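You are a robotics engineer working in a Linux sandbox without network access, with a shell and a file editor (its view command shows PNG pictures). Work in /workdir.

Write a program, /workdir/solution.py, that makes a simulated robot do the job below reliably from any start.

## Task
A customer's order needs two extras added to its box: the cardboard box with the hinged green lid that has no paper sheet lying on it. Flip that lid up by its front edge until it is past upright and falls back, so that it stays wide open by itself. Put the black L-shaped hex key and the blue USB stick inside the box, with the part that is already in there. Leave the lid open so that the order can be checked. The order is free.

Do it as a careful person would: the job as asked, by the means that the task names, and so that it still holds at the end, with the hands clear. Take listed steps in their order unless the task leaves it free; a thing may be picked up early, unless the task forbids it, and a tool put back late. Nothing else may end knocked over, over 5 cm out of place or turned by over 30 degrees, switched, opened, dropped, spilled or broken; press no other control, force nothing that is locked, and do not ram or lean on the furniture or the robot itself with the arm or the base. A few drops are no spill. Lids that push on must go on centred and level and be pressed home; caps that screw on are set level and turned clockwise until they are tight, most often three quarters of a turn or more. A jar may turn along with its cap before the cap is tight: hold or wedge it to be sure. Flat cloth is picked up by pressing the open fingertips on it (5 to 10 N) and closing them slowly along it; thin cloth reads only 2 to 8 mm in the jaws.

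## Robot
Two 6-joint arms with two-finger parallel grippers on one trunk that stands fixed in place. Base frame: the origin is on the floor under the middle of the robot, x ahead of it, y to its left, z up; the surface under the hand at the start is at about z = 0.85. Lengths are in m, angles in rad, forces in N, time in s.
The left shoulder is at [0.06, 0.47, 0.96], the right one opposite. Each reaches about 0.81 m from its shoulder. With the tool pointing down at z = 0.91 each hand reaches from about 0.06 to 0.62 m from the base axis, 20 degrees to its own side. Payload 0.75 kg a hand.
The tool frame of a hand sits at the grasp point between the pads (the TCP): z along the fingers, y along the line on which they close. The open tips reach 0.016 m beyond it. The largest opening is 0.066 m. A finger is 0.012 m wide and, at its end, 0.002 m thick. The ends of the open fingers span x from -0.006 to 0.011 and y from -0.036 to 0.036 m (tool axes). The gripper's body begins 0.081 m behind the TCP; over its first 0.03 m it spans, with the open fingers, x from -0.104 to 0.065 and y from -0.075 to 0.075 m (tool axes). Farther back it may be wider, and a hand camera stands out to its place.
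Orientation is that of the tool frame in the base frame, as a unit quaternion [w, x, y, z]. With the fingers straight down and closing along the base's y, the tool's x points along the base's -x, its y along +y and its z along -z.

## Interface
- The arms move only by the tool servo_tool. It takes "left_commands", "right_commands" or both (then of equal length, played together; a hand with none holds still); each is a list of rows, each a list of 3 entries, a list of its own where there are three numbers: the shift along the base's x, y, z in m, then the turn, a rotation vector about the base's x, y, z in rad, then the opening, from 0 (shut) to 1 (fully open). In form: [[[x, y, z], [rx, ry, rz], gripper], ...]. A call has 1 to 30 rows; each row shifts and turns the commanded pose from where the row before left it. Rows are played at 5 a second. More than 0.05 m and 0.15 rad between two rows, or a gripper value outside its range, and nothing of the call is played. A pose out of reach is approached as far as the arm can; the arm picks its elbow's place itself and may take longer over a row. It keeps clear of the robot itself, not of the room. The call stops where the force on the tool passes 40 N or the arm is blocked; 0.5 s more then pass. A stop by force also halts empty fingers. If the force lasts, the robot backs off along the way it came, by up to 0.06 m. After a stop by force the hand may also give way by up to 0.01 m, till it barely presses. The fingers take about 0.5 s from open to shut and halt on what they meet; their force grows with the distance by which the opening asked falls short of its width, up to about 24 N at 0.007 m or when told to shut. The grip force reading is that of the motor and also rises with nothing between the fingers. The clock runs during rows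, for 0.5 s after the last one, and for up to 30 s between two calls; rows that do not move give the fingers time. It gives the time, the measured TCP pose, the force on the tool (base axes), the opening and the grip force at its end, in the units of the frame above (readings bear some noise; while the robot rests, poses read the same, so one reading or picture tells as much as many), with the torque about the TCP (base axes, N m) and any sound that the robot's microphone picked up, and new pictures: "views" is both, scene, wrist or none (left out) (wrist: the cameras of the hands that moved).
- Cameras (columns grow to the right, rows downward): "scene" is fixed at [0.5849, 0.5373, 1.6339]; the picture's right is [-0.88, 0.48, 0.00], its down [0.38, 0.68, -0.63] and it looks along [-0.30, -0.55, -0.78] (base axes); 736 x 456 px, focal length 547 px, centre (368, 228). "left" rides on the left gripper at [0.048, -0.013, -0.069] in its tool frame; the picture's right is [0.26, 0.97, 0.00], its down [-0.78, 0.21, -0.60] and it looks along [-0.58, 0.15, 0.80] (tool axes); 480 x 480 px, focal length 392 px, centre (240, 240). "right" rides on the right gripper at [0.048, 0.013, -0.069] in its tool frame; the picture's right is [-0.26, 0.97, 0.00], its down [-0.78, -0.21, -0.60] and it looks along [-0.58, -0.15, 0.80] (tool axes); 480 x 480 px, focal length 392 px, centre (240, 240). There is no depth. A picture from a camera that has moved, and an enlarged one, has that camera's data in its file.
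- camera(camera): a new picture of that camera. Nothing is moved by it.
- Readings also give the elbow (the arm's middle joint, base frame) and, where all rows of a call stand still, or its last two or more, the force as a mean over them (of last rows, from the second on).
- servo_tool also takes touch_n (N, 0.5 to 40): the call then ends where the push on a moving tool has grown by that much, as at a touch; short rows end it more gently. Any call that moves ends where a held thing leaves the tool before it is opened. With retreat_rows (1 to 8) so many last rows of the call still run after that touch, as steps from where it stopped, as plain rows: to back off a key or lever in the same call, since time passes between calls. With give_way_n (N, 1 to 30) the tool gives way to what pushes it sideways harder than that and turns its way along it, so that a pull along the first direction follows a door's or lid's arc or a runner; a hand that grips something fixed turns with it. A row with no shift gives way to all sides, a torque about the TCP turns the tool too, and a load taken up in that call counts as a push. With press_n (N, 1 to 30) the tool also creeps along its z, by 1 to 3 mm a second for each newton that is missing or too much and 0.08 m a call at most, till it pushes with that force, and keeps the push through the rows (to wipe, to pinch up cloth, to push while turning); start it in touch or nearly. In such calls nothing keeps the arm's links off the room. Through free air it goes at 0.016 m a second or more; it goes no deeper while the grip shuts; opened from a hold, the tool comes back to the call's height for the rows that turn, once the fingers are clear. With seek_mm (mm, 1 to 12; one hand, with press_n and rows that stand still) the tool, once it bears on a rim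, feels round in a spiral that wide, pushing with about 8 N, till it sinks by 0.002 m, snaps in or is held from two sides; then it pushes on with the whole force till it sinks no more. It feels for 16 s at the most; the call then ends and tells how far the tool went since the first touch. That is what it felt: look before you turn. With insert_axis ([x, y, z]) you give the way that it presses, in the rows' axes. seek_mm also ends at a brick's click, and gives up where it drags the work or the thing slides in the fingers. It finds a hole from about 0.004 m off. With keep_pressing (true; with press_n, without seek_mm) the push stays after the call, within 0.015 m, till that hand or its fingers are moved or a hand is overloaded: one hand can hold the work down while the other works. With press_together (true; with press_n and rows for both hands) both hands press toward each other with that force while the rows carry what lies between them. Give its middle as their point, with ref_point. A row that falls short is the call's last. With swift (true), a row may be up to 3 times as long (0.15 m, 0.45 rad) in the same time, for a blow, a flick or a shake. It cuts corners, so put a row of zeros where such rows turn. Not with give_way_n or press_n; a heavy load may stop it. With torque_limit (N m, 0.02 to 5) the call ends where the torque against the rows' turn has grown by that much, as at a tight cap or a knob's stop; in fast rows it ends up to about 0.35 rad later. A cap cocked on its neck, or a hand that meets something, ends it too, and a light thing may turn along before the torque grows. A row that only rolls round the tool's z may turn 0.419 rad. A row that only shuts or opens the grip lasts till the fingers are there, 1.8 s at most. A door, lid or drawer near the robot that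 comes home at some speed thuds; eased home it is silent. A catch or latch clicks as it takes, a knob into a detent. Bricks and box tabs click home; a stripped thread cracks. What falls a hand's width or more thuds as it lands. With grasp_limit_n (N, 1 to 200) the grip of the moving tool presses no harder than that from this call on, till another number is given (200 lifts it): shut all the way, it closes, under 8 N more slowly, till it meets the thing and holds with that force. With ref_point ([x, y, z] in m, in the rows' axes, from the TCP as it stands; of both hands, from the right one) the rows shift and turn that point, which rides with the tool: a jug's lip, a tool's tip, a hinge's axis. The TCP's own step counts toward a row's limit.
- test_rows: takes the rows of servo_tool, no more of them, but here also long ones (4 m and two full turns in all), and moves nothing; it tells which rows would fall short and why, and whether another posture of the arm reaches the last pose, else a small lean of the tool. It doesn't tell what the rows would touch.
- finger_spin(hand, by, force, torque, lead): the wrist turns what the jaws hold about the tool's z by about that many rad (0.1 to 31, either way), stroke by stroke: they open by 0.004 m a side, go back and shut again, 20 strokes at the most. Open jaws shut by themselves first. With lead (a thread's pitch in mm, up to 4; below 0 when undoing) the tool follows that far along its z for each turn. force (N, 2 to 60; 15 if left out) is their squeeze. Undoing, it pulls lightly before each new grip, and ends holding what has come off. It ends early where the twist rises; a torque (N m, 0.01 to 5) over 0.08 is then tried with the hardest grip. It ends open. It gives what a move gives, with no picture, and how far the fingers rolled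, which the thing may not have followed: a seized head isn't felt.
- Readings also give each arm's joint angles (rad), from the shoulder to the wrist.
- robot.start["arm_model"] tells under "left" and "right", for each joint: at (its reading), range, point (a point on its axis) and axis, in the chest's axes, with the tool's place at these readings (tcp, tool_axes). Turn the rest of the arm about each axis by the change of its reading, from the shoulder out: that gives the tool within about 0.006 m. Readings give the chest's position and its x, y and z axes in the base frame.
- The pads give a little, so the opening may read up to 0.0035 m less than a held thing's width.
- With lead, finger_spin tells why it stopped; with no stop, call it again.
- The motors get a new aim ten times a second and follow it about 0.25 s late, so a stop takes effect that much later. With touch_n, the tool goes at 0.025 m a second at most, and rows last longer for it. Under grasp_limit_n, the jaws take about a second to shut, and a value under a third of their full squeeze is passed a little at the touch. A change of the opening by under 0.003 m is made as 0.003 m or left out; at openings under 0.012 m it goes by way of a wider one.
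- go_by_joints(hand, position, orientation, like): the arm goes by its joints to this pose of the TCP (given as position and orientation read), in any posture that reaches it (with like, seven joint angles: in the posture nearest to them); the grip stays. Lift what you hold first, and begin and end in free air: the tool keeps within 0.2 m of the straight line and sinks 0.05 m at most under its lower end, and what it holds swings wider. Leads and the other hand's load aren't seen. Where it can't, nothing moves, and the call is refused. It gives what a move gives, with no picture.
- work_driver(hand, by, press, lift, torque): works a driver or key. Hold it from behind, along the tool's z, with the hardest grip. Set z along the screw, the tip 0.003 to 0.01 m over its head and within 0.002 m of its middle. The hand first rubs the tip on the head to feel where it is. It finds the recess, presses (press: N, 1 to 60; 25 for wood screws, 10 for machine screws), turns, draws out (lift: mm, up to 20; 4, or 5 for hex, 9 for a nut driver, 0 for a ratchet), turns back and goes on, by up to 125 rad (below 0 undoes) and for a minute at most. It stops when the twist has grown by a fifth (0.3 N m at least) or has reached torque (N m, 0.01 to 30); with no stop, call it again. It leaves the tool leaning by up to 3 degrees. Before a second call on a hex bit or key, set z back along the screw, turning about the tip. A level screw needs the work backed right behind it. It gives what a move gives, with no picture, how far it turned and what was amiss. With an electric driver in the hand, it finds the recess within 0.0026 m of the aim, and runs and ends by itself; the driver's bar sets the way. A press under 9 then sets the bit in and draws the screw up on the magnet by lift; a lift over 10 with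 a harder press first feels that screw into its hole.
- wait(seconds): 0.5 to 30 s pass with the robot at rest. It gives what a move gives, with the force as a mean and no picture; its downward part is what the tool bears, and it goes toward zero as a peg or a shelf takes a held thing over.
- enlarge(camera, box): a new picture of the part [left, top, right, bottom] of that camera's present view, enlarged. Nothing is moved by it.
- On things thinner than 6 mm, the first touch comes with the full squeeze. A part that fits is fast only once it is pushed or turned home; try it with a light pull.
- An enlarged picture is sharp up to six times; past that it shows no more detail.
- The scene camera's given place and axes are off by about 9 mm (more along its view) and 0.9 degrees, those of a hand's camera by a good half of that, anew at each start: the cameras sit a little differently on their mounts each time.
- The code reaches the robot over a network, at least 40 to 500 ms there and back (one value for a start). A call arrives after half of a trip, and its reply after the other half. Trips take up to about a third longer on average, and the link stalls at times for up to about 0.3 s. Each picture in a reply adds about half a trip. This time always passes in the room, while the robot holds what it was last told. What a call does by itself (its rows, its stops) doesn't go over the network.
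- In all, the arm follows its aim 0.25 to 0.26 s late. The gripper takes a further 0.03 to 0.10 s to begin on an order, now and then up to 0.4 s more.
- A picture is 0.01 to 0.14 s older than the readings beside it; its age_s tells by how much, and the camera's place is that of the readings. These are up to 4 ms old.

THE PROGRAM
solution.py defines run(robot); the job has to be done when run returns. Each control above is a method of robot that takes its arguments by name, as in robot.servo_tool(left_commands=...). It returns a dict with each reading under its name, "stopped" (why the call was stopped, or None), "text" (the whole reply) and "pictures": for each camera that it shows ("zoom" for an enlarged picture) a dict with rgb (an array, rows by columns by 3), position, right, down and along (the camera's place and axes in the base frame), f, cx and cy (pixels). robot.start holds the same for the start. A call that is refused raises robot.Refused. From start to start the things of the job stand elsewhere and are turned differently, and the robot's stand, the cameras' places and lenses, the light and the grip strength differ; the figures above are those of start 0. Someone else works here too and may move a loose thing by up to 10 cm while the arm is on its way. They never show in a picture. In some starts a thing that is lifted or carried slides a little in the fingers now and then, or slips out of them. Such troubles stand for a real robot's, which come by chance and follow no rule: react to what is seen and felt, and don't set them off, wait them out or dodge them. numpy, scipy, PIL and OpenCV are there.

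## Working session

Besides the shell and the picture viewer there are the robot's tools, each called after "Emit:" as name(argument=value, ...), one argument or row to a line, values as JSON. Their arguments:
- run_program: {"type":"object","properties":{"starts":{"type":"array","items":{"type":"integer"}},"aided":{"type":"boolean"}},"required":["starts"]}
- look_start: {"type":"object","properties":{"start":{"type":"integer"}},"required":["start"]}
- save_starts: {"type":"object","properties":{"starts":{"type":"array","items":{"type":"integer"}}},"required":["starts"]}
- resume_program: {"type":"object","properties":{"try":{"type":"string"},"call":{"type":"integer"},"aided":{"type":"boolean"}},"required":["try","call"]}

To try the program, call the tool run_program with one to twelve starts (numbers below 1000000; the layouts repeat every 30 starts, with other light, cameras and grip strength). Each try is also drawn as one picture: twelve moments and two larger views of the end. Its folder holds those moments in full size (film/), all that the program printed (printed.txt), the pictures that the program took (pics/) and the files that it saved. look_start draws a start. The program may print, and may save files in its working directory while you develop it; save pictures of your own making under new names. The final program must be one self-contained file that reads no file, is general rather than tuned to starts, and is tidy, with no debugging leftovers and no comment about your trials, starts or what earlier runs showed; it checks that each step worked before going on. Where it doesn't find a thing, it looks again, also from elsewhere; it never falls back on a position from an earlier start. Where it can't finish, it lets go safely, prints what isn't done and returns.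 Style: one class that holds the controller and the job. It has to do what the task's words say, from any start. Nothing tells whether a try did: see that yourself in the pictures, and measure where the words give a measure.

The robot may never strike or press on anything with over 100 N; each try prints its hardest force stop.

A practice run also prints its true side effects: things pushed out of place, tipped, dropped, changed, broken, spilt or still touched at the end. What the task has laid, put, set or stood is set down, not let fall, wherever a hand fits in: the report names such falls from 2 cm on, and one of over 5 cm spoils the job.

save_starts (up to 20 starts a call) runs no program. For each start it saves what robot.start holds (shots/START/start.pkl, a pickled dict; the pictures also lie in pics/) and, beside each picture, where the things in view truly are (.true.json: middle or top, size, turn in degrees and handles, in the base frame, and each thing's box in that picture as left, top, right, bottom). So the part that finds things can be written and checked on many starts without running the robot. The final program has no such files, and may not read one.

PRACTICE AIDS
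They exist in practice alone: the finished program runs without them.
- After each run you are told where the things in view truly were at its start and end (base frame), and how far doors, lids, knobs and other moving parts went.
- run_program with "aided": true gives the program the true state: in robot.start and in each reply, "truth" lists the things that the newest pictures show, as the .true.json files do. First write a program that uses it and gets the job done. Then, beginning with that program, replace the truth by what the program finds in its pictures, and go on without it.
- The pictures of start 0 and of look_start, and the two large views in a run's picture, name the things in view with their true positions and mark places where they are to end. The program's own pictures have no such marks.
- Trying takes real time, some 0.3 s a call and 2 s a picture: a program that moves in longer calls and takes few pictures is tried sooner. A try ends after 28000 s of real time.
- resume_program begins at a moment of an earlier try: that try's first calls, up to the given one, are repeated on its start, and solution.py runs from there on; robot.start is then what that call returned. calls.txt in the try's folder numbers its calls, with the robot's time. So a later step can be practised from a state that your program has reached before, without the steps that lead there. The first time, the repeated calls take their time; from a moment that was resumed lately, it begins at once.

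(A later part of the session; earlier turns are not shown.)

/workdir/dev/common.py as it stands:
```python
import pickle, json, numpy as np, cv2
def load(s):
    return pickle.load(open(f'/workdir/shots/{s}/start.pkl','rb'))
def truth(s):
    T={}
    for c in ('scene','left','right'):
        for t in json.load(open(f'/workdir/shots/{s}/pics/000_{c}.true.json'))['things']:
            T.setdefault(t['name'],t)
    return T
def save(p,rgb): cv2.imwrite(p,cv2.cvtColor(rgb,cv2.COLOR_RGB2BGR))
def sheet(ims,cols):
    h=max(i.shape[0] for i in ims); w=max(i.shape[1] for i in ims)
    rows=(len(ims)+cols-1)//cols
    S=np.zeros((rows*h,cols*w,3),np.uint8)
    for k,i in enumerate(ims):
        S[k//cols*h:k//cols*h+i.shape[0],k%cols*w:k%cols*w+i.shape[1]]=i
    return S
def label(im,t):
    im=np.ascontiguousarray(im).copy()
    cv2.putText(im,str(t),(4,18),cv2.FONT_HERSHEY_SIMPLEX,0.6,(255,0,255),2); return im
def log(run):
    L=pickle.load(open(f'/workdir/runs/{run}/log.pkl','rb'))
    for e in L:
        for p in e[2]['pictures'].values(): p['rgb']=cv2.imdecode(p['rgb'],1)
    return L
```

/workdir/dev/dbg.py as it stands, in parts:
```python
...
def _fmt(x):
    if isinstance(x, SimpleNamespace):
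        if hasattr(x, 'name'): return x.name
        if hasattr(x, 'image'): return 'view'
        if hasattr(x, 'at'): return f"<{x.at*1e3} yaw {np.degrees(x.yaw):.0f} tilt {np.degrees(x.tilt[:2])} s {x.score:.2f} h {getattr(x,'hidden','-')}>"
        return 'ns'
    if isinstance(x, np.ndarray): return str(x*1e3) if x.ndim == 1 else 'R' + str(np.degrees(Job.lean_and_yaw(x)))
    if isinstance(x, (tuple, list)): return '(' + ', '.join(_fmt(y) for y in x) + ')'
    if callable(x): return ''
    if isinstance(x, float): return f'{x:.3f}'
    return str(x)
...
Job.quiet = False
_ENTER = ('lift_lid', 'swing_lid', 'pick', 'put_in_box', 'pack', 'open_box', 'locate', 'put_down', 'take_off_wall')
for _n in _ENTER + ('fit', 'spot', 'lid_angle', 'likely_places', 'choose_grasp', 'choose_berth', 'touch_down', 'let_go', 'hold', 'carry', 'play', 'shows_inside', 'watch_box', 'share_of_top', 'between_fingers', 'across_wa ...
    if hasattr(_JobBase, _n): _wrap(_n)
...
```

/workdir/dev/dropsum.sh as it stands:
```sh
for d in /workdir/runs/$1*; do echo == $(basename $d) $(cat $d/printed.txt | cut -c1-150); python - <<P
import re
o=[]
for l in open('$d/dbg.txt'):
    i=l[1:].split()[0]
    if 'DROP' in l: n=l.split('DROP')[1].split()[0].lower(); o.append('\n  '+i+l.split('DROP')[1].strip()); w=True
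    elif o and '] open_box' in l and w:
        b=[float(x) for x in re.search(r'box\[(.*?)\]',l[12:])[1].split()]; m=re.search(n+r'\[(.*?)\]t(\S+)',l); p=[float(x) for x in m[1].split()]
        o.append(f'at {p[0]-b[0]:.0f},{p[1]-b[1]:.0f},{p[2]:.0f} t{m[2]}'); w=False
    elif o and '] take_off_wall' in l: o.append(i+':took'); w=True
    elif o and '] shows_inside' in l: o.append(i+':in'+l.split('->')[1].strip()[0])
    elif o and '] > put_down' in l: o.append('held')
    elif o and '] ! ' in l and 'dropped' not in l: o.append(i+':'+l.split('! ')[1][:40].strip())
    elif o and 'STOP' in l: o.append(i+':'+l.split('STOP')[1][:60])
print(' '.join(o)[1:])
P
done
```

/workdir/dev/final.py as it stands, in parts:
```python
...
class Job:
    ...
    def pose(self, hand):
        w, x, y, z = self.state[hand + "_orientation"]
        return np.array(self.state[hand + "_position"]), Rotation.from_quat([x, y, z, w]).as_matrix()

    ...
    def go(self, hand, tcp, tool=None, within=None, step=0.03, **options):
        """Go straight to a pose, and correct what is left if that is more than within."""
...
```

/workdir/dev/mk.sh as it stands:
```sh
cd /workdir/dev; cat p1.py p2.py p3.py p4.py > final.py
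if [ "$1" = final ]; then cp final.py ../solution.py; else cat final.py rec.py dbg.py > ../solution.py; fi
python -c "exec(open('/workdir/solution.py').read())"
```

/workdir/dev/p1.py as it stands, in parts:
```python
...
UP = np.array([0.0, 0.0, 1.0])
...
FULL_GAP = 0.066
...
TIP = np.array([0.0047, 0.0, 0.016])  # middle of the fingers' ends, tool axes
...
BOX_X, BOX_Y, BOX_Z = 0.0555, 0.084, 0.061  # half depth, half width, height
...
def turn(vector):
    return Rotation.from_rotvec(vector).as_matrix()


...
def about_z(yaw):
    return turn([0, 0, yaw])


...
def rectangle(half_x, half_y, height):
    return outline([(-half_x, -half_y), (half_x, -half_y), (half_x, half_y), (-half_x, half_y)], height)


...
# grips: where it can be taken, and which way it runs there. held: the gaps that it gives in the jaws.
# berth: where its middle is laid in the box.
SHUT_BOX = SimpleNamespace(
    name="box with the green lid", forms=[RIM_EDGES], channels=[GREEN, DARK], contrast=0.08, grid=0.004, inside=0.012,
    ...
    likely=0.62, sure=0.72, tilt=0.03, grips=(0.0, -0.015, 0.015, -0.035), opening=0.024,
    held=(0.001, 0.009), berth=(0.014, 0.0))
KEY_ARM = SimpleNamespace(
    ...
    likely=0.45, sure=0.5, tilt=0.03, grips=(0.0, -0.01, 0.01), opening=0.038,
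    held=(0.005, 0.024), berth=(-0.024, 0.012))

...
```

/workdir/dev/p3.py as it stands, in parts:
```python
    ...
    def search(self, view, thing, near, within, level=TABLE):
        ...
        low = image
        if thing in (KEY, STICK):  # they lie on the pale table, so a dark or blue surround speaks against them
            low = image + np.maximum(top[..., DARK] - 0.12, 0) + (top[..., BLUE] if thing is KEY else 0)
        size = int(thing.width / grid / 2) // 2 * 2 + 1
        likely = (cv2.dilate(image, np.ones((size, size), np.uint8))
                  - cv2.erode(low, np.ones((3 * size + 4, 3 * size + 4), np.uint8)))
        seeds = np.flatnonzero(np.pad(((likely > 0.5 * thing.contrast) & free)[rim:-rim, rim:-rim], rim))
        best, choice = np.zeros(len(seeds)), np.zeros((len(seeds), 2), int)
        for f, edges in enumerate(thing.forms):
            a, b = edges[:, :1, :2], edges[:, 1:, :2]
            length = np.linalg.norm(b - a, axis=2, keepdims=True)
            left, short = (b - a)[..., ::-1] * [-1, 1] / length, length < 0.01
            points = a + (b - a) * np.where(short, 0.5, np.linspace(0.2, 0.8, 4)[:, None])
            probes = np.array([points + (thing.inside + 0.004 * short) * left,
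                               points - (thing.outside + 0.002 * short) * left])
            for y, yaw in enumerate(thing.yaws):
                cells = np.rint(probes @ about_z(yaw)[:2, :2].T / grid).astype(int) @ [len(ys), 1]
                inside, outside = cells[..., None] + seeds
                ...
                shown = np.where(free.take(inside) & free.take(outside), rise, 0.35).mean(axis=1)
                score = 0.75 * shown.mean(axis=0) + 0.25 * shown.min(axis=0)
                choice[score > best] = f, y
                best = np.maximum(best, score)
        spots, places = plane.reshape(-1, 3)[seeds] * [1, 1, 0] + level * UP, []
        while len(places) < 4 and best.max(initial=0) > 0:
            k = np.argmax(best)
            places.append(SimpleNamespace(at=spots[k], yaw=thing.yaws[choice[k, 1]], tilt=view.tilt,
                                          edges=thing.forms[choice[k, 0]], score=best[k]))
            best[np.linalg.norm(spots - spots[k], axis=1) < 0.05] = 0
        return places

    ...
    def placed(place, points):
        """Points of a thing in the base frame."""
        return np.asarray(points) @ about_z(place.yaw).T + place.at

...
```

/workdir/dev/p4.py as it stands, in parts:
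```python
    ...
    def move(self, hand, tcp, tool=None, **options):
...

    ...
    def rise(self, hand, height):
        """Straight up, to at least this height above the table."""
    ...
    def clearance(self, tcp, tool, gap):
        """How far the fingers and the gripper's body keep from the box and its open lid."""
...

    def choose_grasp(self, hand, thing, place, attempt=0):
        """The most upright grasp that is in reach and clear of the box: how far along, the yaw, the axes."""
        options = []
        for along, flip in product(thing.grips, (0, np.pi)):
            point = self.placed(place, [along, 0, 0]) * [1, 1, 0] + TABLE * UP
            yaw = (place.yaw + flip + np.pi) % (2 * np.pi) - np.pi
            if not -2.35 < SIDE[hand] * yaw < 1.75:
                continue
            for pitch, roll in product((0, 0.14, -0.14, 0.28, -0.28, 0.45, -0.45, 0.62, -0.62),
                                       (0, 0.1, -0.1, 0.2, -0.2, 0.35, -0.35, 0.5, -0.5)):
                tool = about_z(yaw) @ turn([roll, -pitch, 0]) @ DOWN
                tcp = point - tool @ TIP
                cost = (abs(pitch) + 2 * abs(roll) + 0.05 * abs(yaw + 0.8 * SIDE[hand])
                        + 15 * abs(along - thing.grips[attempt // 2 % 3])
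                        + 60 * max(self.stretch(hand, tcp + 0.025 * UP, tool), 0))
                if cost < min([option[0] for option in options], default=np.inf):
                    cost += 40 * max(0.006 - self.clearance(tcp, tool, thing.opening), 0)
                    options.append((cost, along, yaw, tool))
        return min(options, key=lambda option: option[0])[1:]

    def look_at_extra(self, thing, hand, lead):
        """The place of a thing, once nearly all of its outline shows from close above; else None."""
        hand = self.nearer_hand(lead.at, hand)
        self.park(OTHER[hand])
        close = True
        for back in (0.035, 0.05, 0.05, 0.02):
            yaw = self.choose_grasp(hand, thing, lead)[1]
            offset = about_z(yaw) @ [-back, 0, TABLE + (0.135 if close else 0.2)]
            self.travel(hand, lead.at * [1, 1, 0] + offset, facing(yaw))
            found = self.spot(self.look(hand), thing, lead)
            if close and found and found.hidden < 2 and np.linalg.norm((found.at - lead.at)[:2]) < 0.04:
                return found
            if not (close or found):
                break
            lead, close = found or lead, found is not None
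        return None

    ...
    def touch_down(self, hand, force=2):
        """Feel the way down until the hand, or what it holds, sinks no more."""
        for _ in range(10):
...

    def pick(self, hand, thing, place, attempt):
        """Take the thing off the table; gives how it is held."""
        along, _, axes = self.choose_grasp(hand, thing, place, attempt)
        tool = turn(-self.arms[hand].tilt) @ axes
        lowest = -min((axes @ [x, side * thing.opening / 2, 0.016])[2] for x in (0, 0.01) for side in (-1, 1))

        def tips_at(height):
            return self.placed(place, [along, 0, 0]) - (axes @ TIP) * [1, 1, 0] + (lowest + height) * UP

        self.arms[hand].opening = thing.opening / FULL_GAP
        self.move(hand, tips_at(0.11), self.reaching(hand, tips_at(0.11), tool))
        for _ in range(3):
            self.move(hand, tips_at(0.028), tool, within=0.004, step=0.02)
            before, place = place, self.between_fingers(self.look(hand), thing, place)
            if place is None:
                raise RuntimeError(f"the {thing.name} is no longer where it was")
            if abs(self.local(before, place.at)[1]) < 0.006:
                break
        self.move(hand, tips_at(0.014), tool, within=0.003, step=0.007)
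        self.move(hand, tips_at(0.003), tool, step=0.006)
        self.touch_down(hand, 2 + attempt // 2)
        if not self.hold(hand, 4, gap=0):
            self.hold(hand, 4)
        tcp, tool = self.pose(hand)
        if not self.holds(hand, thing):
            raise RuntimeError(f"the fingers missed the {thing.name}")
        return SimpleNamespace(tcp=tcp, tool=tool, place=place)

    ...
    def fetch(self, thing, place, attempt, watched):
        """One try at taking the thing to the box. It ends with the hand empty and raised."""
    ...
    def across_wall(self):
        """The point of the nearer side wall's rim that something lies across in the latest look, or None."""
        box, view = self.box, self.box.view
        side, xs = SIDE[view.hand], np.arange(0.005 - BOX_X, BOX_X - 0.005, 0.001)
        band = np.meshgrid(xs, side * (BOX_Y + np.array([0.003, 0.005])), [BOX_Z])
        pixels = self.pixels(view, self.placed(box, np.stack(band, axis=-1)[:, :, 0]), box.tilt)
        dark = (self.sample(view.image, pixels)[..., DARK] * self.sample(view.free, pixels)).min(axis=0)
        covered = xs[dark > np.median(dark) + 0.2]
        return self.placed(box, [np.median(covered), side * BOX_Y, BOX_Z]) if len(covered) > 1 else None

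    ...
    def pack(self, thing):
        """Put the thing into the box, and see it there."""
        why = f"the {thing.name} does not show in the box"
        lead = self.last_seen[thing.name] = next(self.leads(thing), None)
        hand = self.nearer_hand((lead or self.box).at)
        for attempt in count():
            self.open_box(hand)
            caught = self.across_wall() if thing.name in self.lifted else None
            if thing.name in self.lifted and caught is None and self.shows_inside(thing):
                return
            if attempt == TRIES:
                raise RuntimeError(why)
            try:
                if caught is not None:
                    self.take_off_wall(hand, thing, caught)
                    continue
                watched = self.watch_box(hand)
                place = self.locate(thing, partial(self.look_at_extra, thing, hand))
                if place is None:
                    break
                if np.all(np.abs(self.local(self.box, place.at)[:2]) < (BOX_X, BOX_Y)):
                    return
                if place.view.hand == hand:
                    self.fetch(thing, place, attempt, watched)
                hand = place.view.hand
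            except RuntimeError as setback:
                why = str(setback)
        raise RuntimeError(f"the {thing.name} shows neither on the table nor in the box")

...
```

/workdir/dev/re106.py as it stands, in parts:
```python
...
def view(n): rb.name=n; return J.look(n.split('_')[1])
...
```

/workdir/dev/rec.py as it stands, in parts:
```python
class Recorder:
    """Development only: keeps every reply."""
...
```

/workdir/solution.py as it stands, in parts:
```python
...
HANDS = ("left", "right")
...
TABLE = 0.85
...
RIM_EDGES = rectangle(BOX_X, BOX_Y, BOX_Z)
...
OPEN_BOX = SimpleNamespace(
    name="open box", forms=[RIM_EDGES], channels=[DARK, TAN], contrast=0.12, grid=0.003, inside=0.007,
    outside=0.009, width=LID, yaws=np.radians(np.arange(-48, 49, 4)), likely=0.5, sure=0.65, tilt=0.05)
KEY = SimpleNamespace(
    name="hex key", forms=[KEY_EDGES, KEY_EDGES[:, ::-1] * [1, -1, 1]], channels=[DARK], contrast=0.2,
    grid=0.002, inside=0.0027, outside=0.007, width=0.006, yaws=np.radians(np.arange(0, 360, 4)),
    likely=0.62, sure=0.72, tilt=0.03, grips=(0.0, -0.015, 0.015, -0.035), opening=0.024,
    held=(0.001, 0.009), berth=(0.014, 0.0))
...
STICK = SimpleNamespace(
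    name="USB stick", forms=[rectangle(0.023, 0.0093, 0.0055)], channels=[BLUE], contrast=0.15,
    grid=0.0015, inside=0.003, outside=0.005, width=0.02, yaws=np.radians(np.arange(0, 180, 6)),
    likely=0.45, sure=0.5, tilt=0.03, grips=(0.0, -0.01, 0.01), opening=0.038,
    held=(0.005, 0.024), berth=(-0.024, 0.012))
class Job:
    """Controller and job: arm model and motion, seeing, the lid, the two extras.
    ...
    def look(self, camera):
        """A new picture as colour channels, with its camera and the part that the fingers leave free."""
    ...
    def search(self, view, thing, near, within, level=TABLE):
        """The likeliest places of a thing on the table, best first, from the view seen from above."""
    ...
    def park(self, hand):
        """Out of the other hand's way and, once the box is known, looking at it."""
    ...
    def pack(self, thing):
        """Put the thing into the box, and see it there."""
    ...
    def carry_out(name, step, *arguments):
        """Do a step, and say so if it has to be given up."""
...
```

```bash
cd /workdir/dev; cat re106.py; echo ------; cat wall.py; echo ------; cat marg.py; echo -----; cat neg.py; echo -----; cat rec.py; echo ----; cat ev.py; echo; cat replay.py
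```

```text
import json,cv2,numpy as np,sys
from common import *
ns={}; exec(open('/workdir/dev/final.py').read(),ns); globals().update({k:v for k,v in ns.items() if not k.startswith('__')})
np.set_printoptions(precision=1,suppress=True)
P='/workdir/runs/020_start106/pics/'
L=log('021_start106')
class RB:
    start=L[0][2]; name=None
    def camera(s,camera):
        d=json.load(open(P+s.name+'.json')); d['rgb']=np.ascontiguousarray(cv2.imread(P+s.name+'.png')[...,::-1]); s.rgb=d['rgb']
        return {'pictures':{camera:d}}
rb=RB(); J=Job(rb)
def view(n): rb.name=n; return J.look(n.split('_')[1])
for n in ('001_left','002_right','007_left','032_right','036_right'): view(n)
J.arms['right'].tilt=np.radians([0.5,1.5,0])
def f(p): return 'None' if p is None else f'{np.round(p.at*1e3)} yaw {np.degrees(p.yaw):.0f} s{p.score:.2f} h{getattr(p,"hidden","-")}'
def draw(im,v,p,c):
    for a,b in J.pixels(v,J.placed(p,p.edges),p.tilt): cv2.line(im,tuple(np.int32(a)),tuple(np.int32(b)),c,1)
if __name__=='__main__':
    J.box=SimpleNamespace(at=np.array([.37,.095,.85]))
    ims=[]
    for n in ('030_scene','040_scene','067_scene','164_scene'):
        v=view(n); print(n,[f(p) for p in J.search(v,KEY,(0.39,0.095),(0.21,0.47))])
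    for n in ('036_right','038_right','042_right','045_right','047_right','118_right','120_right','122_right','135_right'):
        v=view(n); im=rb.rgb.copy(); print(n,'tcp',np.round(v.tcp*1e3))
        near=v.tcp+v.tool[:,0]*-0.04
        for p in J.search(v,KEY,near,(0.15,0.15)):
            q=J.fit(v,KEY,p); print('   ',f(p),'->',f(q)); draw(im,v,q,(255,0,0) if q.score>0.6 else (0,200,0))
        ims.append(label(cv2.resize(im,(400,400),interpolation=cv2.INTER_AREA),n))
    save('/workdir/v/a.png',sheet(ims,3))
------
import sys,numpy as np,glob
from common import *
from multiprocessing import Pool
ns={}; exec(open('/workdir/dev/final.py').read().replace("        covered = xs[dark","        self.peak = np.sort(dark)[-2] - np.median(dark)\n        covered = xs[dark"),ns)
import re
def one(run):
    L=log(run); st=ns['SimpleNamespace'](start=L[0][2]); J=ns['Job'](st); out=[]; B={}
    for l in open(f'/workdir/runs/{run}/dbg.txt'):
        m=re.match(r'\[(\d+) .*lid_angle \(<\[(.*?)\] yaw (\S+) tilt \[(.*?)\]',l)
        if m: B[int(m[1])]=m
    for i,e in enumerate(L):
        if e[0]=='servo_tool': J.state.update(e[2])
        if e[0]!='camera' or e[1]['camera']=='scene' or not (i in B or i<12): continue
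        st.camera=lambda camera:e[2]; v=J.look(e[1]['camera'])
        if i in B:
            m=B[i]; b=ns['SimpleNamespace'](at=np.array(m[2].split(),float)/1e3,yaw=np.radians(float(m[3])),tilt=np.radians(np.r_[np.array(m[4].split(),float),0]),edges=ns['RIM_EDGES'])
            J.box=J.fit(v,ns['OPEN_BOX'],b); r=J.across_wall(); out.append((round(float(J.peak),2),run,i,r is not None))
    return out
if __name__=='__main__':
    runs=[d.split('/')[-1] for a in sys.argv[1:] for d in sorted(glob.glob('/workdir/runs/'+a+'*')) if glob.glob(d+'/log.pkl')]
    with Pool(2) as p: R=sum(p.map(one,runs,1),[])
    print(len(R)); print(sorted(R)[::-1][:14])
------
import sys,re,glob,collections,numpy as np
S=collections.defaultdict(list)
for d in sorted(sum([glob.glob('/workdir/runs/'+a+'*') for a in sys.argv[1:]],[])):
    try: T=open(d+'/dbg.txt').read().split('\n')
    except Exception: continue
    n=d.split('/')[-1].replace('_start',':'); inpick=inlift=False
    for k,l in enumerate(T):
        m=re.match(r'\[(\d+) \d+s\] (.*)',l)
        if not m: continue
        i,t=m.groups()
        sc=re.findall(r' s (-?[\d.]+) h',t.split('->',1)[-1] if not t.startswith('fit') else t.split(') ->')[-1])
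        if t.startswith('> pick'): inpick=True
        if t.startswith('> lift_lid'): inlift=0.5
        if t.startswith('lift_lid') or t.startswith('! lift_lid'): inlift=False
        if t.startswith('spot') and sc: S['spot '+t.split(',')[1].strip()+(' watch' if '0.150' in t else '')].append((float(sc[0]),n+'/'+i))
        if t.startswith('fit') and inpick:
            inpick=False
            if 'no longer' not in T[k+1]: S['close '+t.split(',')[1].strip()].append((float(sc[0]),n+'/'+i))
            else: S['~moved'].append((-float(sc[0]),n+'/'+i))
        elif t.startswith('fit') and inlift: S['lift %s'%inlift].append((float(sc[0]),n+'/'+i)); inlift+=1
        if t.startswith('lid_angle') and 'None' not in t: S['lid'].append((float(t.split('->')[-1]),n+'/'+i))
        if t.startswith('lid_angle') and 'None' in t: S['lid'].append((-1,n+'/'+i))
for k,v in sorted(S.items()):
    v.sort(); print(k,len(v),'med',v[len(v)//2][0],' '.join(f'{a}@{b}' for a,b in v[:4]))
-----
"""false fits of the extras in hand views"""
import sys,numpy as np,glob,pickle,cv2
from common import *
from multiprocessing import Pool
ns={}; exec(open('/workdir/dev/final.py').read(),ns)
def one(run):
    L=log(run); st=ns['SimpleNamespace'](start=L[0][2]); J=ns['Job'](st); out=[]; k=0
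    for i,e in enumerate(L):
        if e[0]=='servo_tool': J.state.update(e[2])
        if e[0]!='camera' or e[1]['camera']=='scene': continue
        st.camera=lambda camera:e[2]; c=e[1]['camera']; v=J.look(c); v.tilt=np.radians([0.5,1.5,0])
        if v.tcp[2]<0.96 or v.gap<0.06: continue
        k+=1
        if (k+len(run)+int(run[-1]))%3: continue
        for tn,n in (('KEY','hex key'),('STICK','usb stick')):
            th=ns[tn]; T=e[2]['truth'].get(n)
            for p in J.search(v,th,(0.46,np.clip(v.tcp[1],-0.2,0.3)),(0.26,0.3))[:3]:
                if p.score<0.37 or (T and np.linalg.norm(p.at[:2]-T['centre'][:2])<0.07): continue
                if T and T['centre'][2]>0.87 and np.linalg.norm(p.at[:2]-T['centre'][:2])<0.12: continue
                q=J.fit(v,th,p)
                if q.score>0.4:
                    im=e[2]['pictures'][c]['rgb'].copy()
                    for a,b in J.pixels(v,J.placed(q,q.edges),q.tilt): cv2.line(im,tuple(np.int32(a)),tuple(np.int32(b)),(255,0,0),1)
                    out.append((tn,run,i,p.score,q.score,int(q.hidden),q.at,np.linalg.norm((q.at-v.tcp)[:2]),im))
    return out
if __name__=='__main__':
    runs=[d.split('/')[-1] for a in sys.argv[1:] for d in sorted(glob.glob('/workdir/runs/'+a+'*')) if glob.glob(d+'/log.pkl')]
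    with Pool(2) as p: R=sum(p.map(one,runs,1),[])
    pickle.dump(R,open('/workdir/v/neg.pkl','wb'))
    for tn in ('KEY','STICK'):
        for r in sorted([r for r in R if r[0]==tn],key=lambda r:-r[4])[:14]: print(tn,r[1],r[2],f'rough {r[3]:.2f} fit {r[4]:.2f} h{r[5]}',np.round(r[6]*1e3),f'd {r[7]:.2f}')
-----


class Recorder:
    """Development only: keeps every reply."""
    def __init__(s, robot):
        s._r = robot; s.start = robot.start; s.Refused = robot.Refused; s.log = []; s.truth = {}; s.tag = ''
        s.keep('start', {}, robot.start)
    def keep(s, name, args, r):
        import cv2
        for t in r.get('truth') or []:
            if 'centre' in t: s.truth[t['name']] = t
        d = {k: v for k, v in r.items() if k not in ('pictures', 'truth')}
        d['truth'] = {k: v for k, v in s.truth.items() if 'box' in k or 'block' in k or k in ('hex key', 'usb stick')}
        d['pictures'] = {c: dict(p, rgb=cv2.imencode('.png', p['rgb'])[1]) for c, p in (r.get('pictures') or {}).items()}
        s.log.append((name, args, d, s.tag))
    def __getattr__(s, name):
        def call(**k):
            r = getattr(s._r, name)(**k); s.keep(name, k, r); return r
        return call
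    def save(s):
        import pickle
        pickle.dump(s.log, open('log.pkl', 'wb'))
----
import sys,pickle,numpy as np
from multiprocessing import Pool
D=pickle.load(open('/workdir/v/scenes.pkl','rb'))
src=open('/workdir/dev/final.py').read()
LOW='low = image + (np.maximum(top[..., DARK] - 0.12, 0) if thing in (KEY, STICK) else 0)'
RISE='rise = np.tanh((high.take(inside) - low.take(outside)) / thing.contrast)'
SC='score = 0.75 * shown.mean(axis=0) + 0.25 * shown.min(axis=0)'
B='low = image + (np.maximum(top[..., DARK] - 0.12, 0) if thing in (KEY, STICK) else 0) + (thing is KEY) * top[..., BLUE]'
B2='low = image + (np.maximum(top[..., DARK] - 0.12, 0) if thing in (KEY, STICK) else 0) + 2*(thing is KEY) * top[..., BLUE]'
V={'now':{},'blue':{LOW:B},'blue2':{LOW:B2},'blue+mean':{LOW:B,SC:'score = shown.mean(axis=0)'},
   'blue+clip':{LOW:B,RISE:RISE+'.clip(-0.2)'},'blue+clip+mean':{LOW:B,RISE:RISE+'.clip(-0.2)',SC:'score = shown.mean(axis=0)'}}
def ev(a):
    vn,tn=a; s=src
    for k,v in V[vn].items(): assert k in s; s=s.replace(k,v)
    ns={}; exec(s,ns); J=ns['Job'].__new__(ns['Job']); out=[]
    for d in D:
        J.robot=ns['SimpleNamespace'](camera=lambda camera:{'pictures':{'scene':d['pic']}})
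        n={'KEY':'hex key','STICK':'usb stick'}[tn]
        P=J.search(J.look('scene'),ns[tn],(0.39,d['T']['large stock box'][1]),(0.21,0.47))
        c=np.array(d['T'][n][:2]); near=[np.linalg.norm(p.at[:2]-c)<0.055 for p in P]
        t=max([p.score for p,k in zip(P,near) if k],default=0); f=max([(p.score,tuple(np.round(p.at[:2]-d['T']['large stock box'][:2],2))) for p,k in zip(P,near) if not k],default=(0,()))
        out.append((d['name'],n in d['vis'],t,f))
    return vn,tn,out
if __name__=='__main__':
    with Pool(2) as p: R=p.map(ev,[(v,'KEY') for v in V]+[('now','STICK')],1)
    pickle.dump(R,open('/workdir/v/ev.pkl','wb'))
    for vn,tn,o in R:
        print(vn,tn,'wrong first',sum(f[0]>t for _,v,t,f in o if v),'of',sum(v for _,v,_,_ in o),'| true pct',np.round(np.percentile([t for _,v,t,f in o if v],[5,10,25,50]),2),'| false top',[(n,round(f[0],2),tuple(map(float,f[1]))) for n,v,t,f in sorted(o,key=lambda x:-x[3][0])[:5]], 'false 90%',np.round(np.percentile([f[0] for _,v,t,f in o],90),2))

"""replay a logged run through its own solution.py and try the present vision on the same views"""
import sys,copy,time,numpy as np
from common import log
new={}; exec(open('/workdir/dev/final.py').read(),new)
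TH={t.name:t for t in (new[k] for k in ('SHUT_BOX','OPEN_BOX','KEY','STICK'))}
N=new['Job'].__new__(new['Job'])
class Done(BaseException): pass
class Fake:
    class Refused(Exception): pass
    def __init__(s,L): s.L=L; s.i=0; s.start=L[0][2]
    def __getattr__(s,n):
        def call(**k):
            s.i+=1
            if s.i>=len(s.L) or s.L[s.i][0]!=n: raise Done
            return s.L[s.i][2]
        return call
def f(p): return 'None' if p is None else f'{np.round(p.at*1e3)} s{p.score:.2f}'
for run in sys.argv[1:]:
    src=open(f'/workdir/runs/{run}/solution.py').read().split('class Recorder')[0]; old={}; exec(src,old)
    rb=Fake(log(run)); J=old['Job']; ospot,ofit=J.spot,J.fit; out=[]
    def spot(s,view,thing,near,within=0.13):
        fr=sys._getframe(1).f_locals; lead=fr.get('lead') or s.box
        r=ospot(s,view,thing,near,within); q=N.spot(view,TH[thing.name],lead,within)
        if (r is None)!=(q is None) or (r and (np.linalg.norm(r.at-q.at)>0.004 or q.score<r.score-0.05)): out.append(f'{rb.i} {thing.name[:6]} {f(r)} -> {f(q)}')
        return r
    def fit(s,view,thing,place):
        r=ofit(s,view,thing,place)
        if sys._getframe(1).f_code.co_name=='pick':
            q=N.between_fingers(view,TH[thing.name],place); ok=r.score>=0.4
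            if ok!=(q is not None) or (ok and np.linalg.norm(r.at-q.at)>0.002): out.append(f'{rb.i} close {f(r)} -> {f(q)}')
        return r
    J.spot,J.fit=spot,fit
    try: J(rb).run()
    except Done: pass
    print(run,f'{rb.i}/{len(rb.L)-1}','; '.join(out),flush=True)
```

```bash
cd /workdir; sed -n 225,240p runs/027_start63/calls.txt | cut -c1-160; python - <<'P'
import sys; sys.path.insert(0,'dev')
from common import *
L=log('027_start63')
ims=[]
for i in (233,236,238,249,252):
    for c,p in L[i][2]['pictures'].items(): ims.append(label(p['rgb'],f'{i} {c}'))
for i in range(len(L)):
    pass
save('v/w63.png',sheet(ims,3))
P
```

```text
225 367.4 s servo_tool
226 368.8 s servo_tool
227 370.7 s servo_tool
228 372.5 s servo_tool
229 374.1 s servo_tool
230 375.1 s servo_tool
231 376.2 s servo_tool
232 382.9 s servo_tool
233 383.1 s camera
234 384.1 s camera
235 389.6 s servo_tool
236 389.9 s camera
237 391.4 s servo_tool
238 391.6 s camera
239 396.5 s servo_tool
240 396.7 s camera
```

View /workdir/v/w63.png

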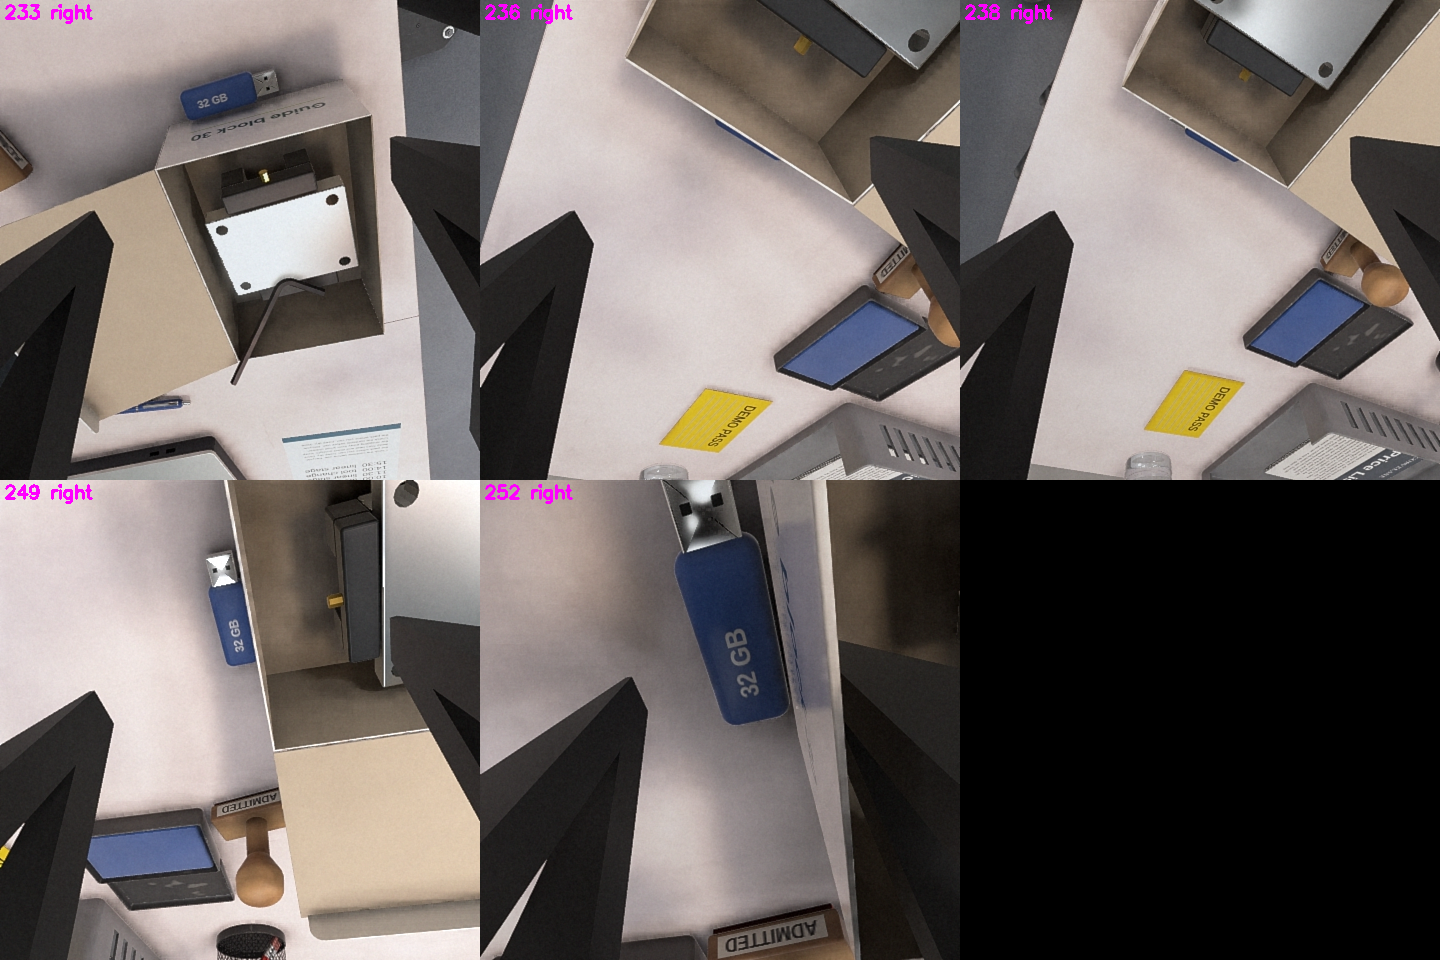

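```bash
cd /workdir/dev; mkdir -p old/v2; cp p?.py old/v2/; python - <<'P'
import re
def sub(f,a,b):
    s=open(f).read(); assert s.count(a)==1,(f,a,s.count(a)); open(f,'w').write(s.replace(a,b))
# ---- descriptors
sub('p1.py',"""# berth: where its middle is laid in the box.
""","""# berth: where its middle is laid in the box. fallen: further outlines that it may show after a slip.
""")
sub('p1.py',"held=(0.001, 0.009), berth=(0.014, 0.0))","held=(0.001, 0.009), berth=(0.014, 0.0), fallen=[])")
sub('p1.py',"held=(0.005, 0.024), berth=(-0.024, 0.012))","held=(0.005, 0.024), berth=(-0.024, 0.012), fallen=[rectangle(0.023, 0.006, 0.009)])")
sub('p3.py',"""        for f, edges in enumerate(thing.forms):
""","""        forms = thing.forms + (thing.fallen if thing.name in self.lifted else [])
        for f, edges in enumerate(forms):
""")
sub('p3.py',"edges=thing.forms[choice[k, 0]], score","edges=forms[choice[k, 0]], score")
# ---- grasps
sub('p4.py',"""    def choose_grasp(self, hand, thing, place, attempt=0):
        \"\"\"The most upright grasp that is in reach and clear of the box: how far along, the yaw, the axes.\"\"\"
        options = []
""","""    def from_wall(self, point):
        \"\"\"How far a point lies outside the box, and the direction that leads away from the wall there.\"\"\"
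        local = self.local(self.box, point)[:2]
        beyond = np.abs(local) - (BOX_X, BOX_Y)
        k = np.argmax(beyond)
        return beyond[k], about_z(self.box.yaw)[:, k] * np.sign(local[k])

    def choose_grasp(self, hand, thing, place, gap, attempt=0):
        \"\"\"The most upright way of setting the fingers on a thing that is in reach and clear of the box.\"\"\"
        best = SimpleNamespace(cost=np.inf)
""")
sub('p4.py',"""                if cost < min([option[0] for option in options], default=np.inf):
                    cost += 40 * max(0.006 - self.clearance(tcp, tool, thing.opening), 0)
                    options.append((cost, along, yaw, tool))
        return min(options, key=lambda option: option[0])[1:]
""","""                if cost < best.cost:
                    room = self.clearance(tcp, tool, gap)
                    cost += 40 * max(0.006 - room, 0) + 100 * max(0.002 - room, 0)
                    if cost < best.cost:
                        best = SimpleNamespace(cost=cost, along=along, yaw=yaw, axes=tool, room=room)
        return best
""")
sub('p4.py',"""            yaw = self.choose_grasp(hand, thing, lead)[1]
""","""            yaw = self.choose_grasp(hand, thing, lead, thing.opening).yaw
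            distance, outward = self.from_wall(lead.at)
            if distance < 0.035:  # only a look from outside gets past the wall
                yaw = np.clip(np.arctan2(-outward[1], -outward[0]), -1.75, 1.75)
""")
sub('p4.py',"""    def pick(self, hand, thing, place, attempt):
        \"\"\"Take the thing off the table; gives how it is held.\"\"\"
        along, _, axes = self.choose_grasp(hand, thing, place, attempt)
        tool = turn(-self.arms[hand].tilt) @ axes
        lowest = -min((axes @ [x, side * thing.opening / 2, 0.016])[2] for x in (0, 0.01) for side in (-1, 1))

        def tips_at(height):
            return self.placed(place, [along, 0, 0]) - (axes @ TIP) * [1, 1, 0] + (lowest + height) * UP

        self.arms[hand].opening = thing.opening / FULL_GAP
""","""    def reach_down(self, hand, thing, place, gap, attempt):
        \"\"\"Set the fingers, this far apart, down at the thing; gives its place as it was last seen.\"\"\"
        grasp = self.choose_grasp(hand, thing, place, gap, attempt)
        tool = turn(-self.arms[hand].tilt) @ grasp.axes
        lowest = -min((grasp.axes @ [x, side * gap / 2, 0.016])[2] for x in (0, 0.01) for side in (-1, 1))

        def tips_at(height):
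            return self.placed(place, [grasp.along, 0, 0]) - (grasp.axes @ TIP) * [1, 1, 0] + (lowest + height) * UP

        self.arms[hand].opening = gap / FULL_GAP
""")
sub('p4.py',"""        self.move(hand, tips_at(0.003), tool, step=0.006)
        self.touch_down(hand, 2 + attempt // 2)
        if not self.hold""","""        self.move(hand, tips_at(0.003 if gap else 0.008), tool, step=0.006)
        self.touch_down(hand, 2 + attempt // 2)
        return place

    def draw_away(self, hand, thing, place, attempt):
        \"\"\"Press the shut fingers on a thing that lies against the box, and draw it out to where it can be taken.\"\"\"
        shift = 0.045 * self.from_wall(place.at)[1]
        try:
            self.reach_down(hand, thing, place, 0, attempt)
            self.go(hand, self.pose(hand)[0] + shift, step=0.008, press_n=3, insert_axis=[0, 0, -1])
            place.at = place.at + shift / 2
        finally:
            self.rise(hand, 0.135)

    def pick(self, hand, thing, place, attempt):
        \"\"\"Take the thing off the table; gives how it is held.\"\"\"
        place = self.reach_down(hand, thing, place, thing.opening, attempt)
        if not self.hold""")
sub('p4.py',"""                if np.all(np.abs(self.local(self.box, place.at)[:2]) < (BOX_X, BOX_Y)):
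                    return
                if place.view.hand == hand:
                    self.fetch(thing, place, attempt, watched)
                hand = place.view.hand
""","""                distance = self.from_wall(place.at)[0]
                if distance < -0.008:
                    return
                hand, before = place.view.hand, hand
                if distance < 0.035 and self.choose_grasp(hand, thing, place, thing.opening, attempt).room < 0.002:
                    self.draw_away(hand, thing, place, attempt)
                elif hand == before:
                    self.fetch(thing, place, attempt, watched)
""")
sub('p4.py',"np.arange(0.005 - BOX_X, BOX_X - 0.005, 0.001)","np.arange(-BOX_X, BOX_X + 0.005, 0.001)")
sub('dbg.py',"        return 'ns'\n","        if hasattr(x, 'room'): return f'along {x.along} room {x.room*1e3:.1f} ' + _fmt(x.axes)\n        return 'ns'\n")
sub('dbg.py',"'take_off_wall')\nfor","'take_off_wall', 'draw_away')\nfor")
P
bash mk.sh final; time python wall.py 019 025 026 027; grep -h "> pick" ../runs/01[5-9]*/dbg.txt ../runs/026*/dbg.txt | wc -l
```

```text
124
[(0.57, '027_start64', 151, True), (0.56, '027_start66', 121, True), (0.56, '027_start66', 85, True), (0.56, '027_start61', 98, True), (0.55, '026_start259', 58, True), (0.54, '027_start64', 188, True), (0.52, '027_start66', 49, True), (0.42, '027_start64', 51, True), (0.41, '027_start63', 156, True), (0.38, '027_start63', 119, True), (0.3, '026_start106', 99, True), (0.29, '026_start256', 85, True), (0.28, '027_start63', 210, True), (0.28, '026_start106', 70, True)]
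112
real	0m15.795s
user	0m28.398s
sys	0m0.815s
```

```bash
cd /workdir/dev; sed -i 's/\[:14\]/[:22]/' wall.py; for r in "-BOX_X, BOX_X + 0.005" "-BOX_X, BOX_X + 0.001" "0.005 - BOX_X, BOX_X - 0.005"; do sed -i -E "s/np.arange\([^()]*BOX_X[^()]*, 0.001\)/np.arange($r, 0.001)/" p4.py; bash mk.sh final; echo "$r"; python wall.py 019 025 026 027 | tail -1 | tr -d "'()" | sed 's/_start/:/g; s/, True//g; s/, False//g'; done; bash dropsum.sh 027 | cut -c1-200
```

```text
-BOX_X, BOX_X + 0.005
[0.57, 027:64, 151, 0.56, 027:66, 121, 0.56, 027:66, 85, 0.56, 027:61, 98, 0.55, 026:259, 58, 0.54, 027:64, 188, 0.52, 027:66, 49, 0.42, 027:64, 51, 0.41, 027:63, 156, 0.38, 027:63, 119, 0.3, 026:106, 99, 0.29, 026:256, 85, 0.28, 027:63, 210, 0.28, 026:106, 70, 0.28, 019:69, 88, 0.27, 026:256, 59, 0.27, 026:106, 58, 0.27, 019:69, 59, 0.27, 019:60, 58, 0.26, 027:66, 206, 0.26, 019:65, 96, 0.25, 027:66, 228]
-BOX_X, BOX_X + 0.001
[0.57, 027:64, 151, 0.56, 027:66, 121, 0.56, 027:66, 85, 0.56, 027:61, 98, 0.55, 026:259, 58, 0.54, 027:64, 188, 0.52, 027:66, 49, 0.42, 027:64, 51, 0.38, 027:63, 119, 0.11, 019:65, 60, 0.11, 019:65, 29, 0.1, 025:70, 25, 0.1, 019:65, 25, 0.09, 027:64, 165, 0.09, 027:64, 108, 0.09, 027:64, 85, 0.09, 019:60, 28, 0.08, 027:64, 121, 0.08, 027:64, 27, 0.08, 027:64, 23, 0.08, 026:229, 56, 0.08, 026:229, 29]
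0.005 - BOX_X, BOX_X - 0.005
[0.57, 027:64, 151, 0.56, 027:66, 121, 0.56, 027:66, 85, 0.56, 027:61, 98, 0.55, 026:259, 58, 0.54, 027:64, 188, 0.52, 027:66, 49, 0.42, 027:64, 51, 0.38, 027:63, 119, 0.11, 019:65, 60, 0.11, 019:65, 29, 0.1, 025:70, 25, 0.09, 019:60, 28, 0.08, 026:229, 29, 0.08, 026:229, 24, 0.03, 027:61, 76, 0.03, 027:61, 51, 0.03, 026:109, 95, 0.03, 026:109, 28, 0.03, 026:109, 24, 0.02, 026:259, 24, 0.02, 026:229, 85]
== 027_start61 Not done: putting the hex key into the box: the hex key shows neither on the table nor in the box. Not done: putting the USB stick into the box: the USB stick shows neither on the table
  45hex key 1 at 11,138,852 t0 51:inF 70:pick the fingers missed the hex key  box 76:inF 
  93hex key -15 at 17,68,908 t23 held 113:took at 56,184,852 t0 116:inF 
  137hex key -29 at 6,55,854 t180 143:inF 189:pack the hex key shows neither on the ta 
  209USB stick 15 at 1,-144,859 t90 215:inF 265:pack the USB stick shows neither on the
== 027_start63 Not done: putting the hex key into the box: the hex key shows neither on the table nor in the box. Not done: putting the USB stick into the box: the right arm was stopped on its way.
  42hex key 17 at 47,84,852 t0 48:inF 54: stopped in row 2 (left hand): the force on the tool passed  54:pick the left arm was stopped on its way 60:inF 75:pick the fingers missed the hex key  box 81:
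  113hex key -8 at 28,98,875 t99 held 131:took at 47,233,852 t180 134:inF 
  150hex key -28 at 26,69,906 t161 156:inF 206:pack the hex key shows neither on the ta 
  227USB stick 13 at 7,-95,854 t0 233:inF 
  261USB stick -16 369:locate the right arm was stopped on its 388:locate the right arm was stopped on its 493:locate the right arm was stopped on its 512:locate the right arm was stopped on its 609:l
== 027_start64 Not done: putting the hex key into the box: dropped. Not done: putting the USB stick into the box: the USB stick shows neither on the table nor in the box.
  45hex key 10 at 27,100,897 t88 held 63:took at 24,208,852 t0 66:inF 79: stopped in row 2 (left hand): the held thing left the tool; 79:carry the hex key slipped out of the fin 79:put_in_box the hex 
  145hex key -13 at 17,48,889 t90 held 162:took at 45,166,852 t180 165:inF 176: stopped in row 1 (left hand): the force on the tool passed  
  182hex key -25 at 13,56,891 t85 
  208USB stick 5 at 8,-128,854 t180 213:inF 
  230USB stick -8 at -14,-69,881 t75 235:inF 274:pack the USB stick shows neither on the
== 027_start66 Not done: putting the USB stick into the box: the USB stick shows neither on the table nor in the box.
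  43hex key 17 at 38,102,875 t84 held 60:took at 36,244,852 t180 63:inF 
  79hex key -12 at 10,70,909 t156 held 96:took at 8,191,852 t180 99:inF 
  115hex key -32 at 8,68,908 t158 held 134:took at 3,182,852 t180 137:inF 143:pick the hex key is no longer where it w 149:inF 180:inT 
  200USB stick 14 at 11,-155,854 t180 206:inF 
  223USB stick -8 at -10,-71,881 t105 228:inF 265:pack the USB stick shows neither on the
```

```bash
cd /workdir/dev; cat > mkres.py <<'P'
"""python mkres.py RUN THING(KEY|STICK) CALL : test build that resumes pack() after a drop"""
import sys,re,subprocess,numpy as np
from common import log
run,th,call=sys.argv[1],sys.argv[2],int(sys.argv[3])
L=log(run); S={k:v for k,v in L[0][2].items() if k not in('pictures','truth','text')}
T=open(f'/workdir/runs/{run}/dbg.txt').read().split('\n'); box=tcp=None
for l in T:
    m=re.match(r'\[(\d+) ',l)
    if not m or int(m[1])>call: continue
    m=re.search(r'lid_angle \(<\[(.*?)\] yaw (\S+)',l)
    if m: box=([float(x)/1e3 for x in m[1].split()],float(m[2]))
    m=re.search(r'\] hold .* tcp \[(.*?)\]',l)
    if m: tcp=[float(x)/1e3 for x in m[1].split()]
subprocess.run(['bash','/workdir/dev/mk.sh'])
import json
open('/workdir/solution.py','a').write(f'''

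def run(robot):
    import json
    np.set_printoptions(precision=1, suppress=True, linewidth=200)
    rb = Recorder(robot)
    try:
        rb.start = {{**json.loads({json.dumps(S,default=lambda a:np.asarray(a).tolist())!r}), **rb.wait(seconds=0.5)}}
        J = Job(rb)
        for hand in HANDS: J.look(hand)
        J.box = J.last_seen[OPEN_BOX.name] = SimpleNamespace(at=np.array({box[0]}), yaw=np.radians({box[1]}), tilt=np.zeros(3), edges=RIM_EDGES, score=1)
        J.last_seen[{th}.name] = SimpleNamespace(at=np.array([{tcp[0]}, {tcp[1]}, TABLE]), yaw=0.7, tilt=np.zeros(3), edges={th}.forms[0], score=1)
        J.lifted.add({th}.name)
        J.carry_out('pack', J.pack, {th})
        for hand in HANDS: J.park(hand)
    finally:
        rb.save(); open('dbg.txt', 'w').write('\\n'.join(Job.LOG) + '\\n')
''')
print(box,tcp)
P
python mkres.py 027_start63 STICK 233; python -c "exec(open('/workdir/solution.py').read())"
```

```text
([0.36569999999999997, 0.026600000000000002, 0.8468], -4.0) [0.35819999999999996, -0.0722, 0.9459]
```

Emit:
resume_program(
  try="027_start63",
  call=233,
  aided=true,
)

```text
start 63: the program ran to its end; ended at 460 s after 49 calls; force stops 1, the hardest at 40 N; side effects: none; picture: runs/028_start63/film.png
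truly, at the start (base frame, m): large stock box lid middle [0.356, 0.05, 0.91], turned to -0.0 degrees (shut 0.0, open 165.0); hex key middle [0.35, 0.249, 0.852], turned 103.0 degrees; usb stick middle [0.345, -0.117, 0.854], turned -44.0 degrees; large stock box middle [0.36, 0.05, 0.88], turned -90.0 degrees; rubber stamp middle [0.53, -0.09, 0.889], turned -82.0 degrees; kitchen scale tare button middle [0.527, 0.021, 0.869], slid to -0.0 (shut 0.0, open 0.002); demo flyer middle [0.385, 0.47, 0.85], its own corners [[0.3, 0.373, 0.85], [0.448, 0.358, 0.85], [0.47, 0.567, 0.85], [0.322, 0.582, 0.85]], 100% lying open; pen middle [0.59, 0.22, 0.855], turned -10.0 degrees; ink pad middle [0.59, -0.19, 0.858], turned -94.0 degrees; kitchen scale middle [0.61, 0.08, 0.859], turned -87.0 degrees; grey laptop right key middle [0.625, 0.373, 0.873], slid to -0.0 (shut 0.0, open 0.002)
truly, at the end (base frame, m): large stock box lid middle [0.478, 0.025, 0.928], turned to 165.0 degrees (shut 0.0, open 165.0); hex key middle [0.391, 0.099, 0.906], turned -132.0 degrees; large stock box top [0.366, 0.03, 0.852], turned -92.0 degrees; usb stick middle [0.342, 0.029, 0.892], turned 90.0 degrees; demo flyer middle [0.385, 0.47, 0.85], its own corners [[0.3, 0.373, 0.85], [0.448, 0.358, 0.85], [0.47, 0.567, 0.85], [0.322, 0.582, 0.85]], 100% lying open; index card middle [0.53, -0.37, 0.851], turned -85.0 degrees; water bottle middle [0.54, -0.51, 0.956], turned -70.0 degrees; rubber stamp middle [0.53, -0.09, 0.889], turned -82.0 degrees; ink pad middle [0.59, -0.19, 0.858], turned -94.0 degrees; large guide block middle [0.366, 0.032, 0.87], turned -89.0 degrees; large stock box middle [0.366, 0.03, 0.88], turned -92.0 degrees; pen middle [0.59, 0.22, 0.855], turned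 -10.0 degrees; grey laptop shift key middle [0.642, 0.407, 0.873], slid to -0.0 (shut 0.0, open 0.002); grey laptop enter key middle [0.66, 0.402, 0.873], slid to -0.0 (shut 0.0, open 0.002); grey laptop space key middle [0.623, 0.522, 0.873], slid to -0.0 (shut 0.0, open 0.002); grey laptop middle [0.641, 0.489, 0.862], turned 1.0 degrees
truly, parts that move: large stock box lid turns from 0 (shut) to 165 (open) degrees: -0 at the start, -0 to 165 on the way, 165 at the end; kitchen scale tare button slides from 0 (shut) to 2 (open) mm: -0 at the start, -0 to -0 on the way, -0 at the end; grey laptop right key slides from 0 (shut) to 2 (open) mm: -0 at the start, -0 to -0 on the way, -0 at the end; grey laptop up key slides from 0 (shut) to 2 (open) mm: -0 at the start, -0 to -0 on the way, -0 at the end; grey laptop down key slides from 0 (shut) to 2 (open) mm: -0 at the start, -0 to -0 on the way, -0 at the end; grey laptop left key slides from 0 (shut) to 2 (open) mm: -0 at the start, -0 to -0 on the way, -0 at the end; grey laptop ctrl key slides from 0 (shut) to 2 (open) mm: -0 at the start, -0 to -0 on the way, -0 at the end; grey laptop alt key slides from 0 (shut) to 2 (open) mm: -0 at the start, -0 to -0 on the way, -0 at the end
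```

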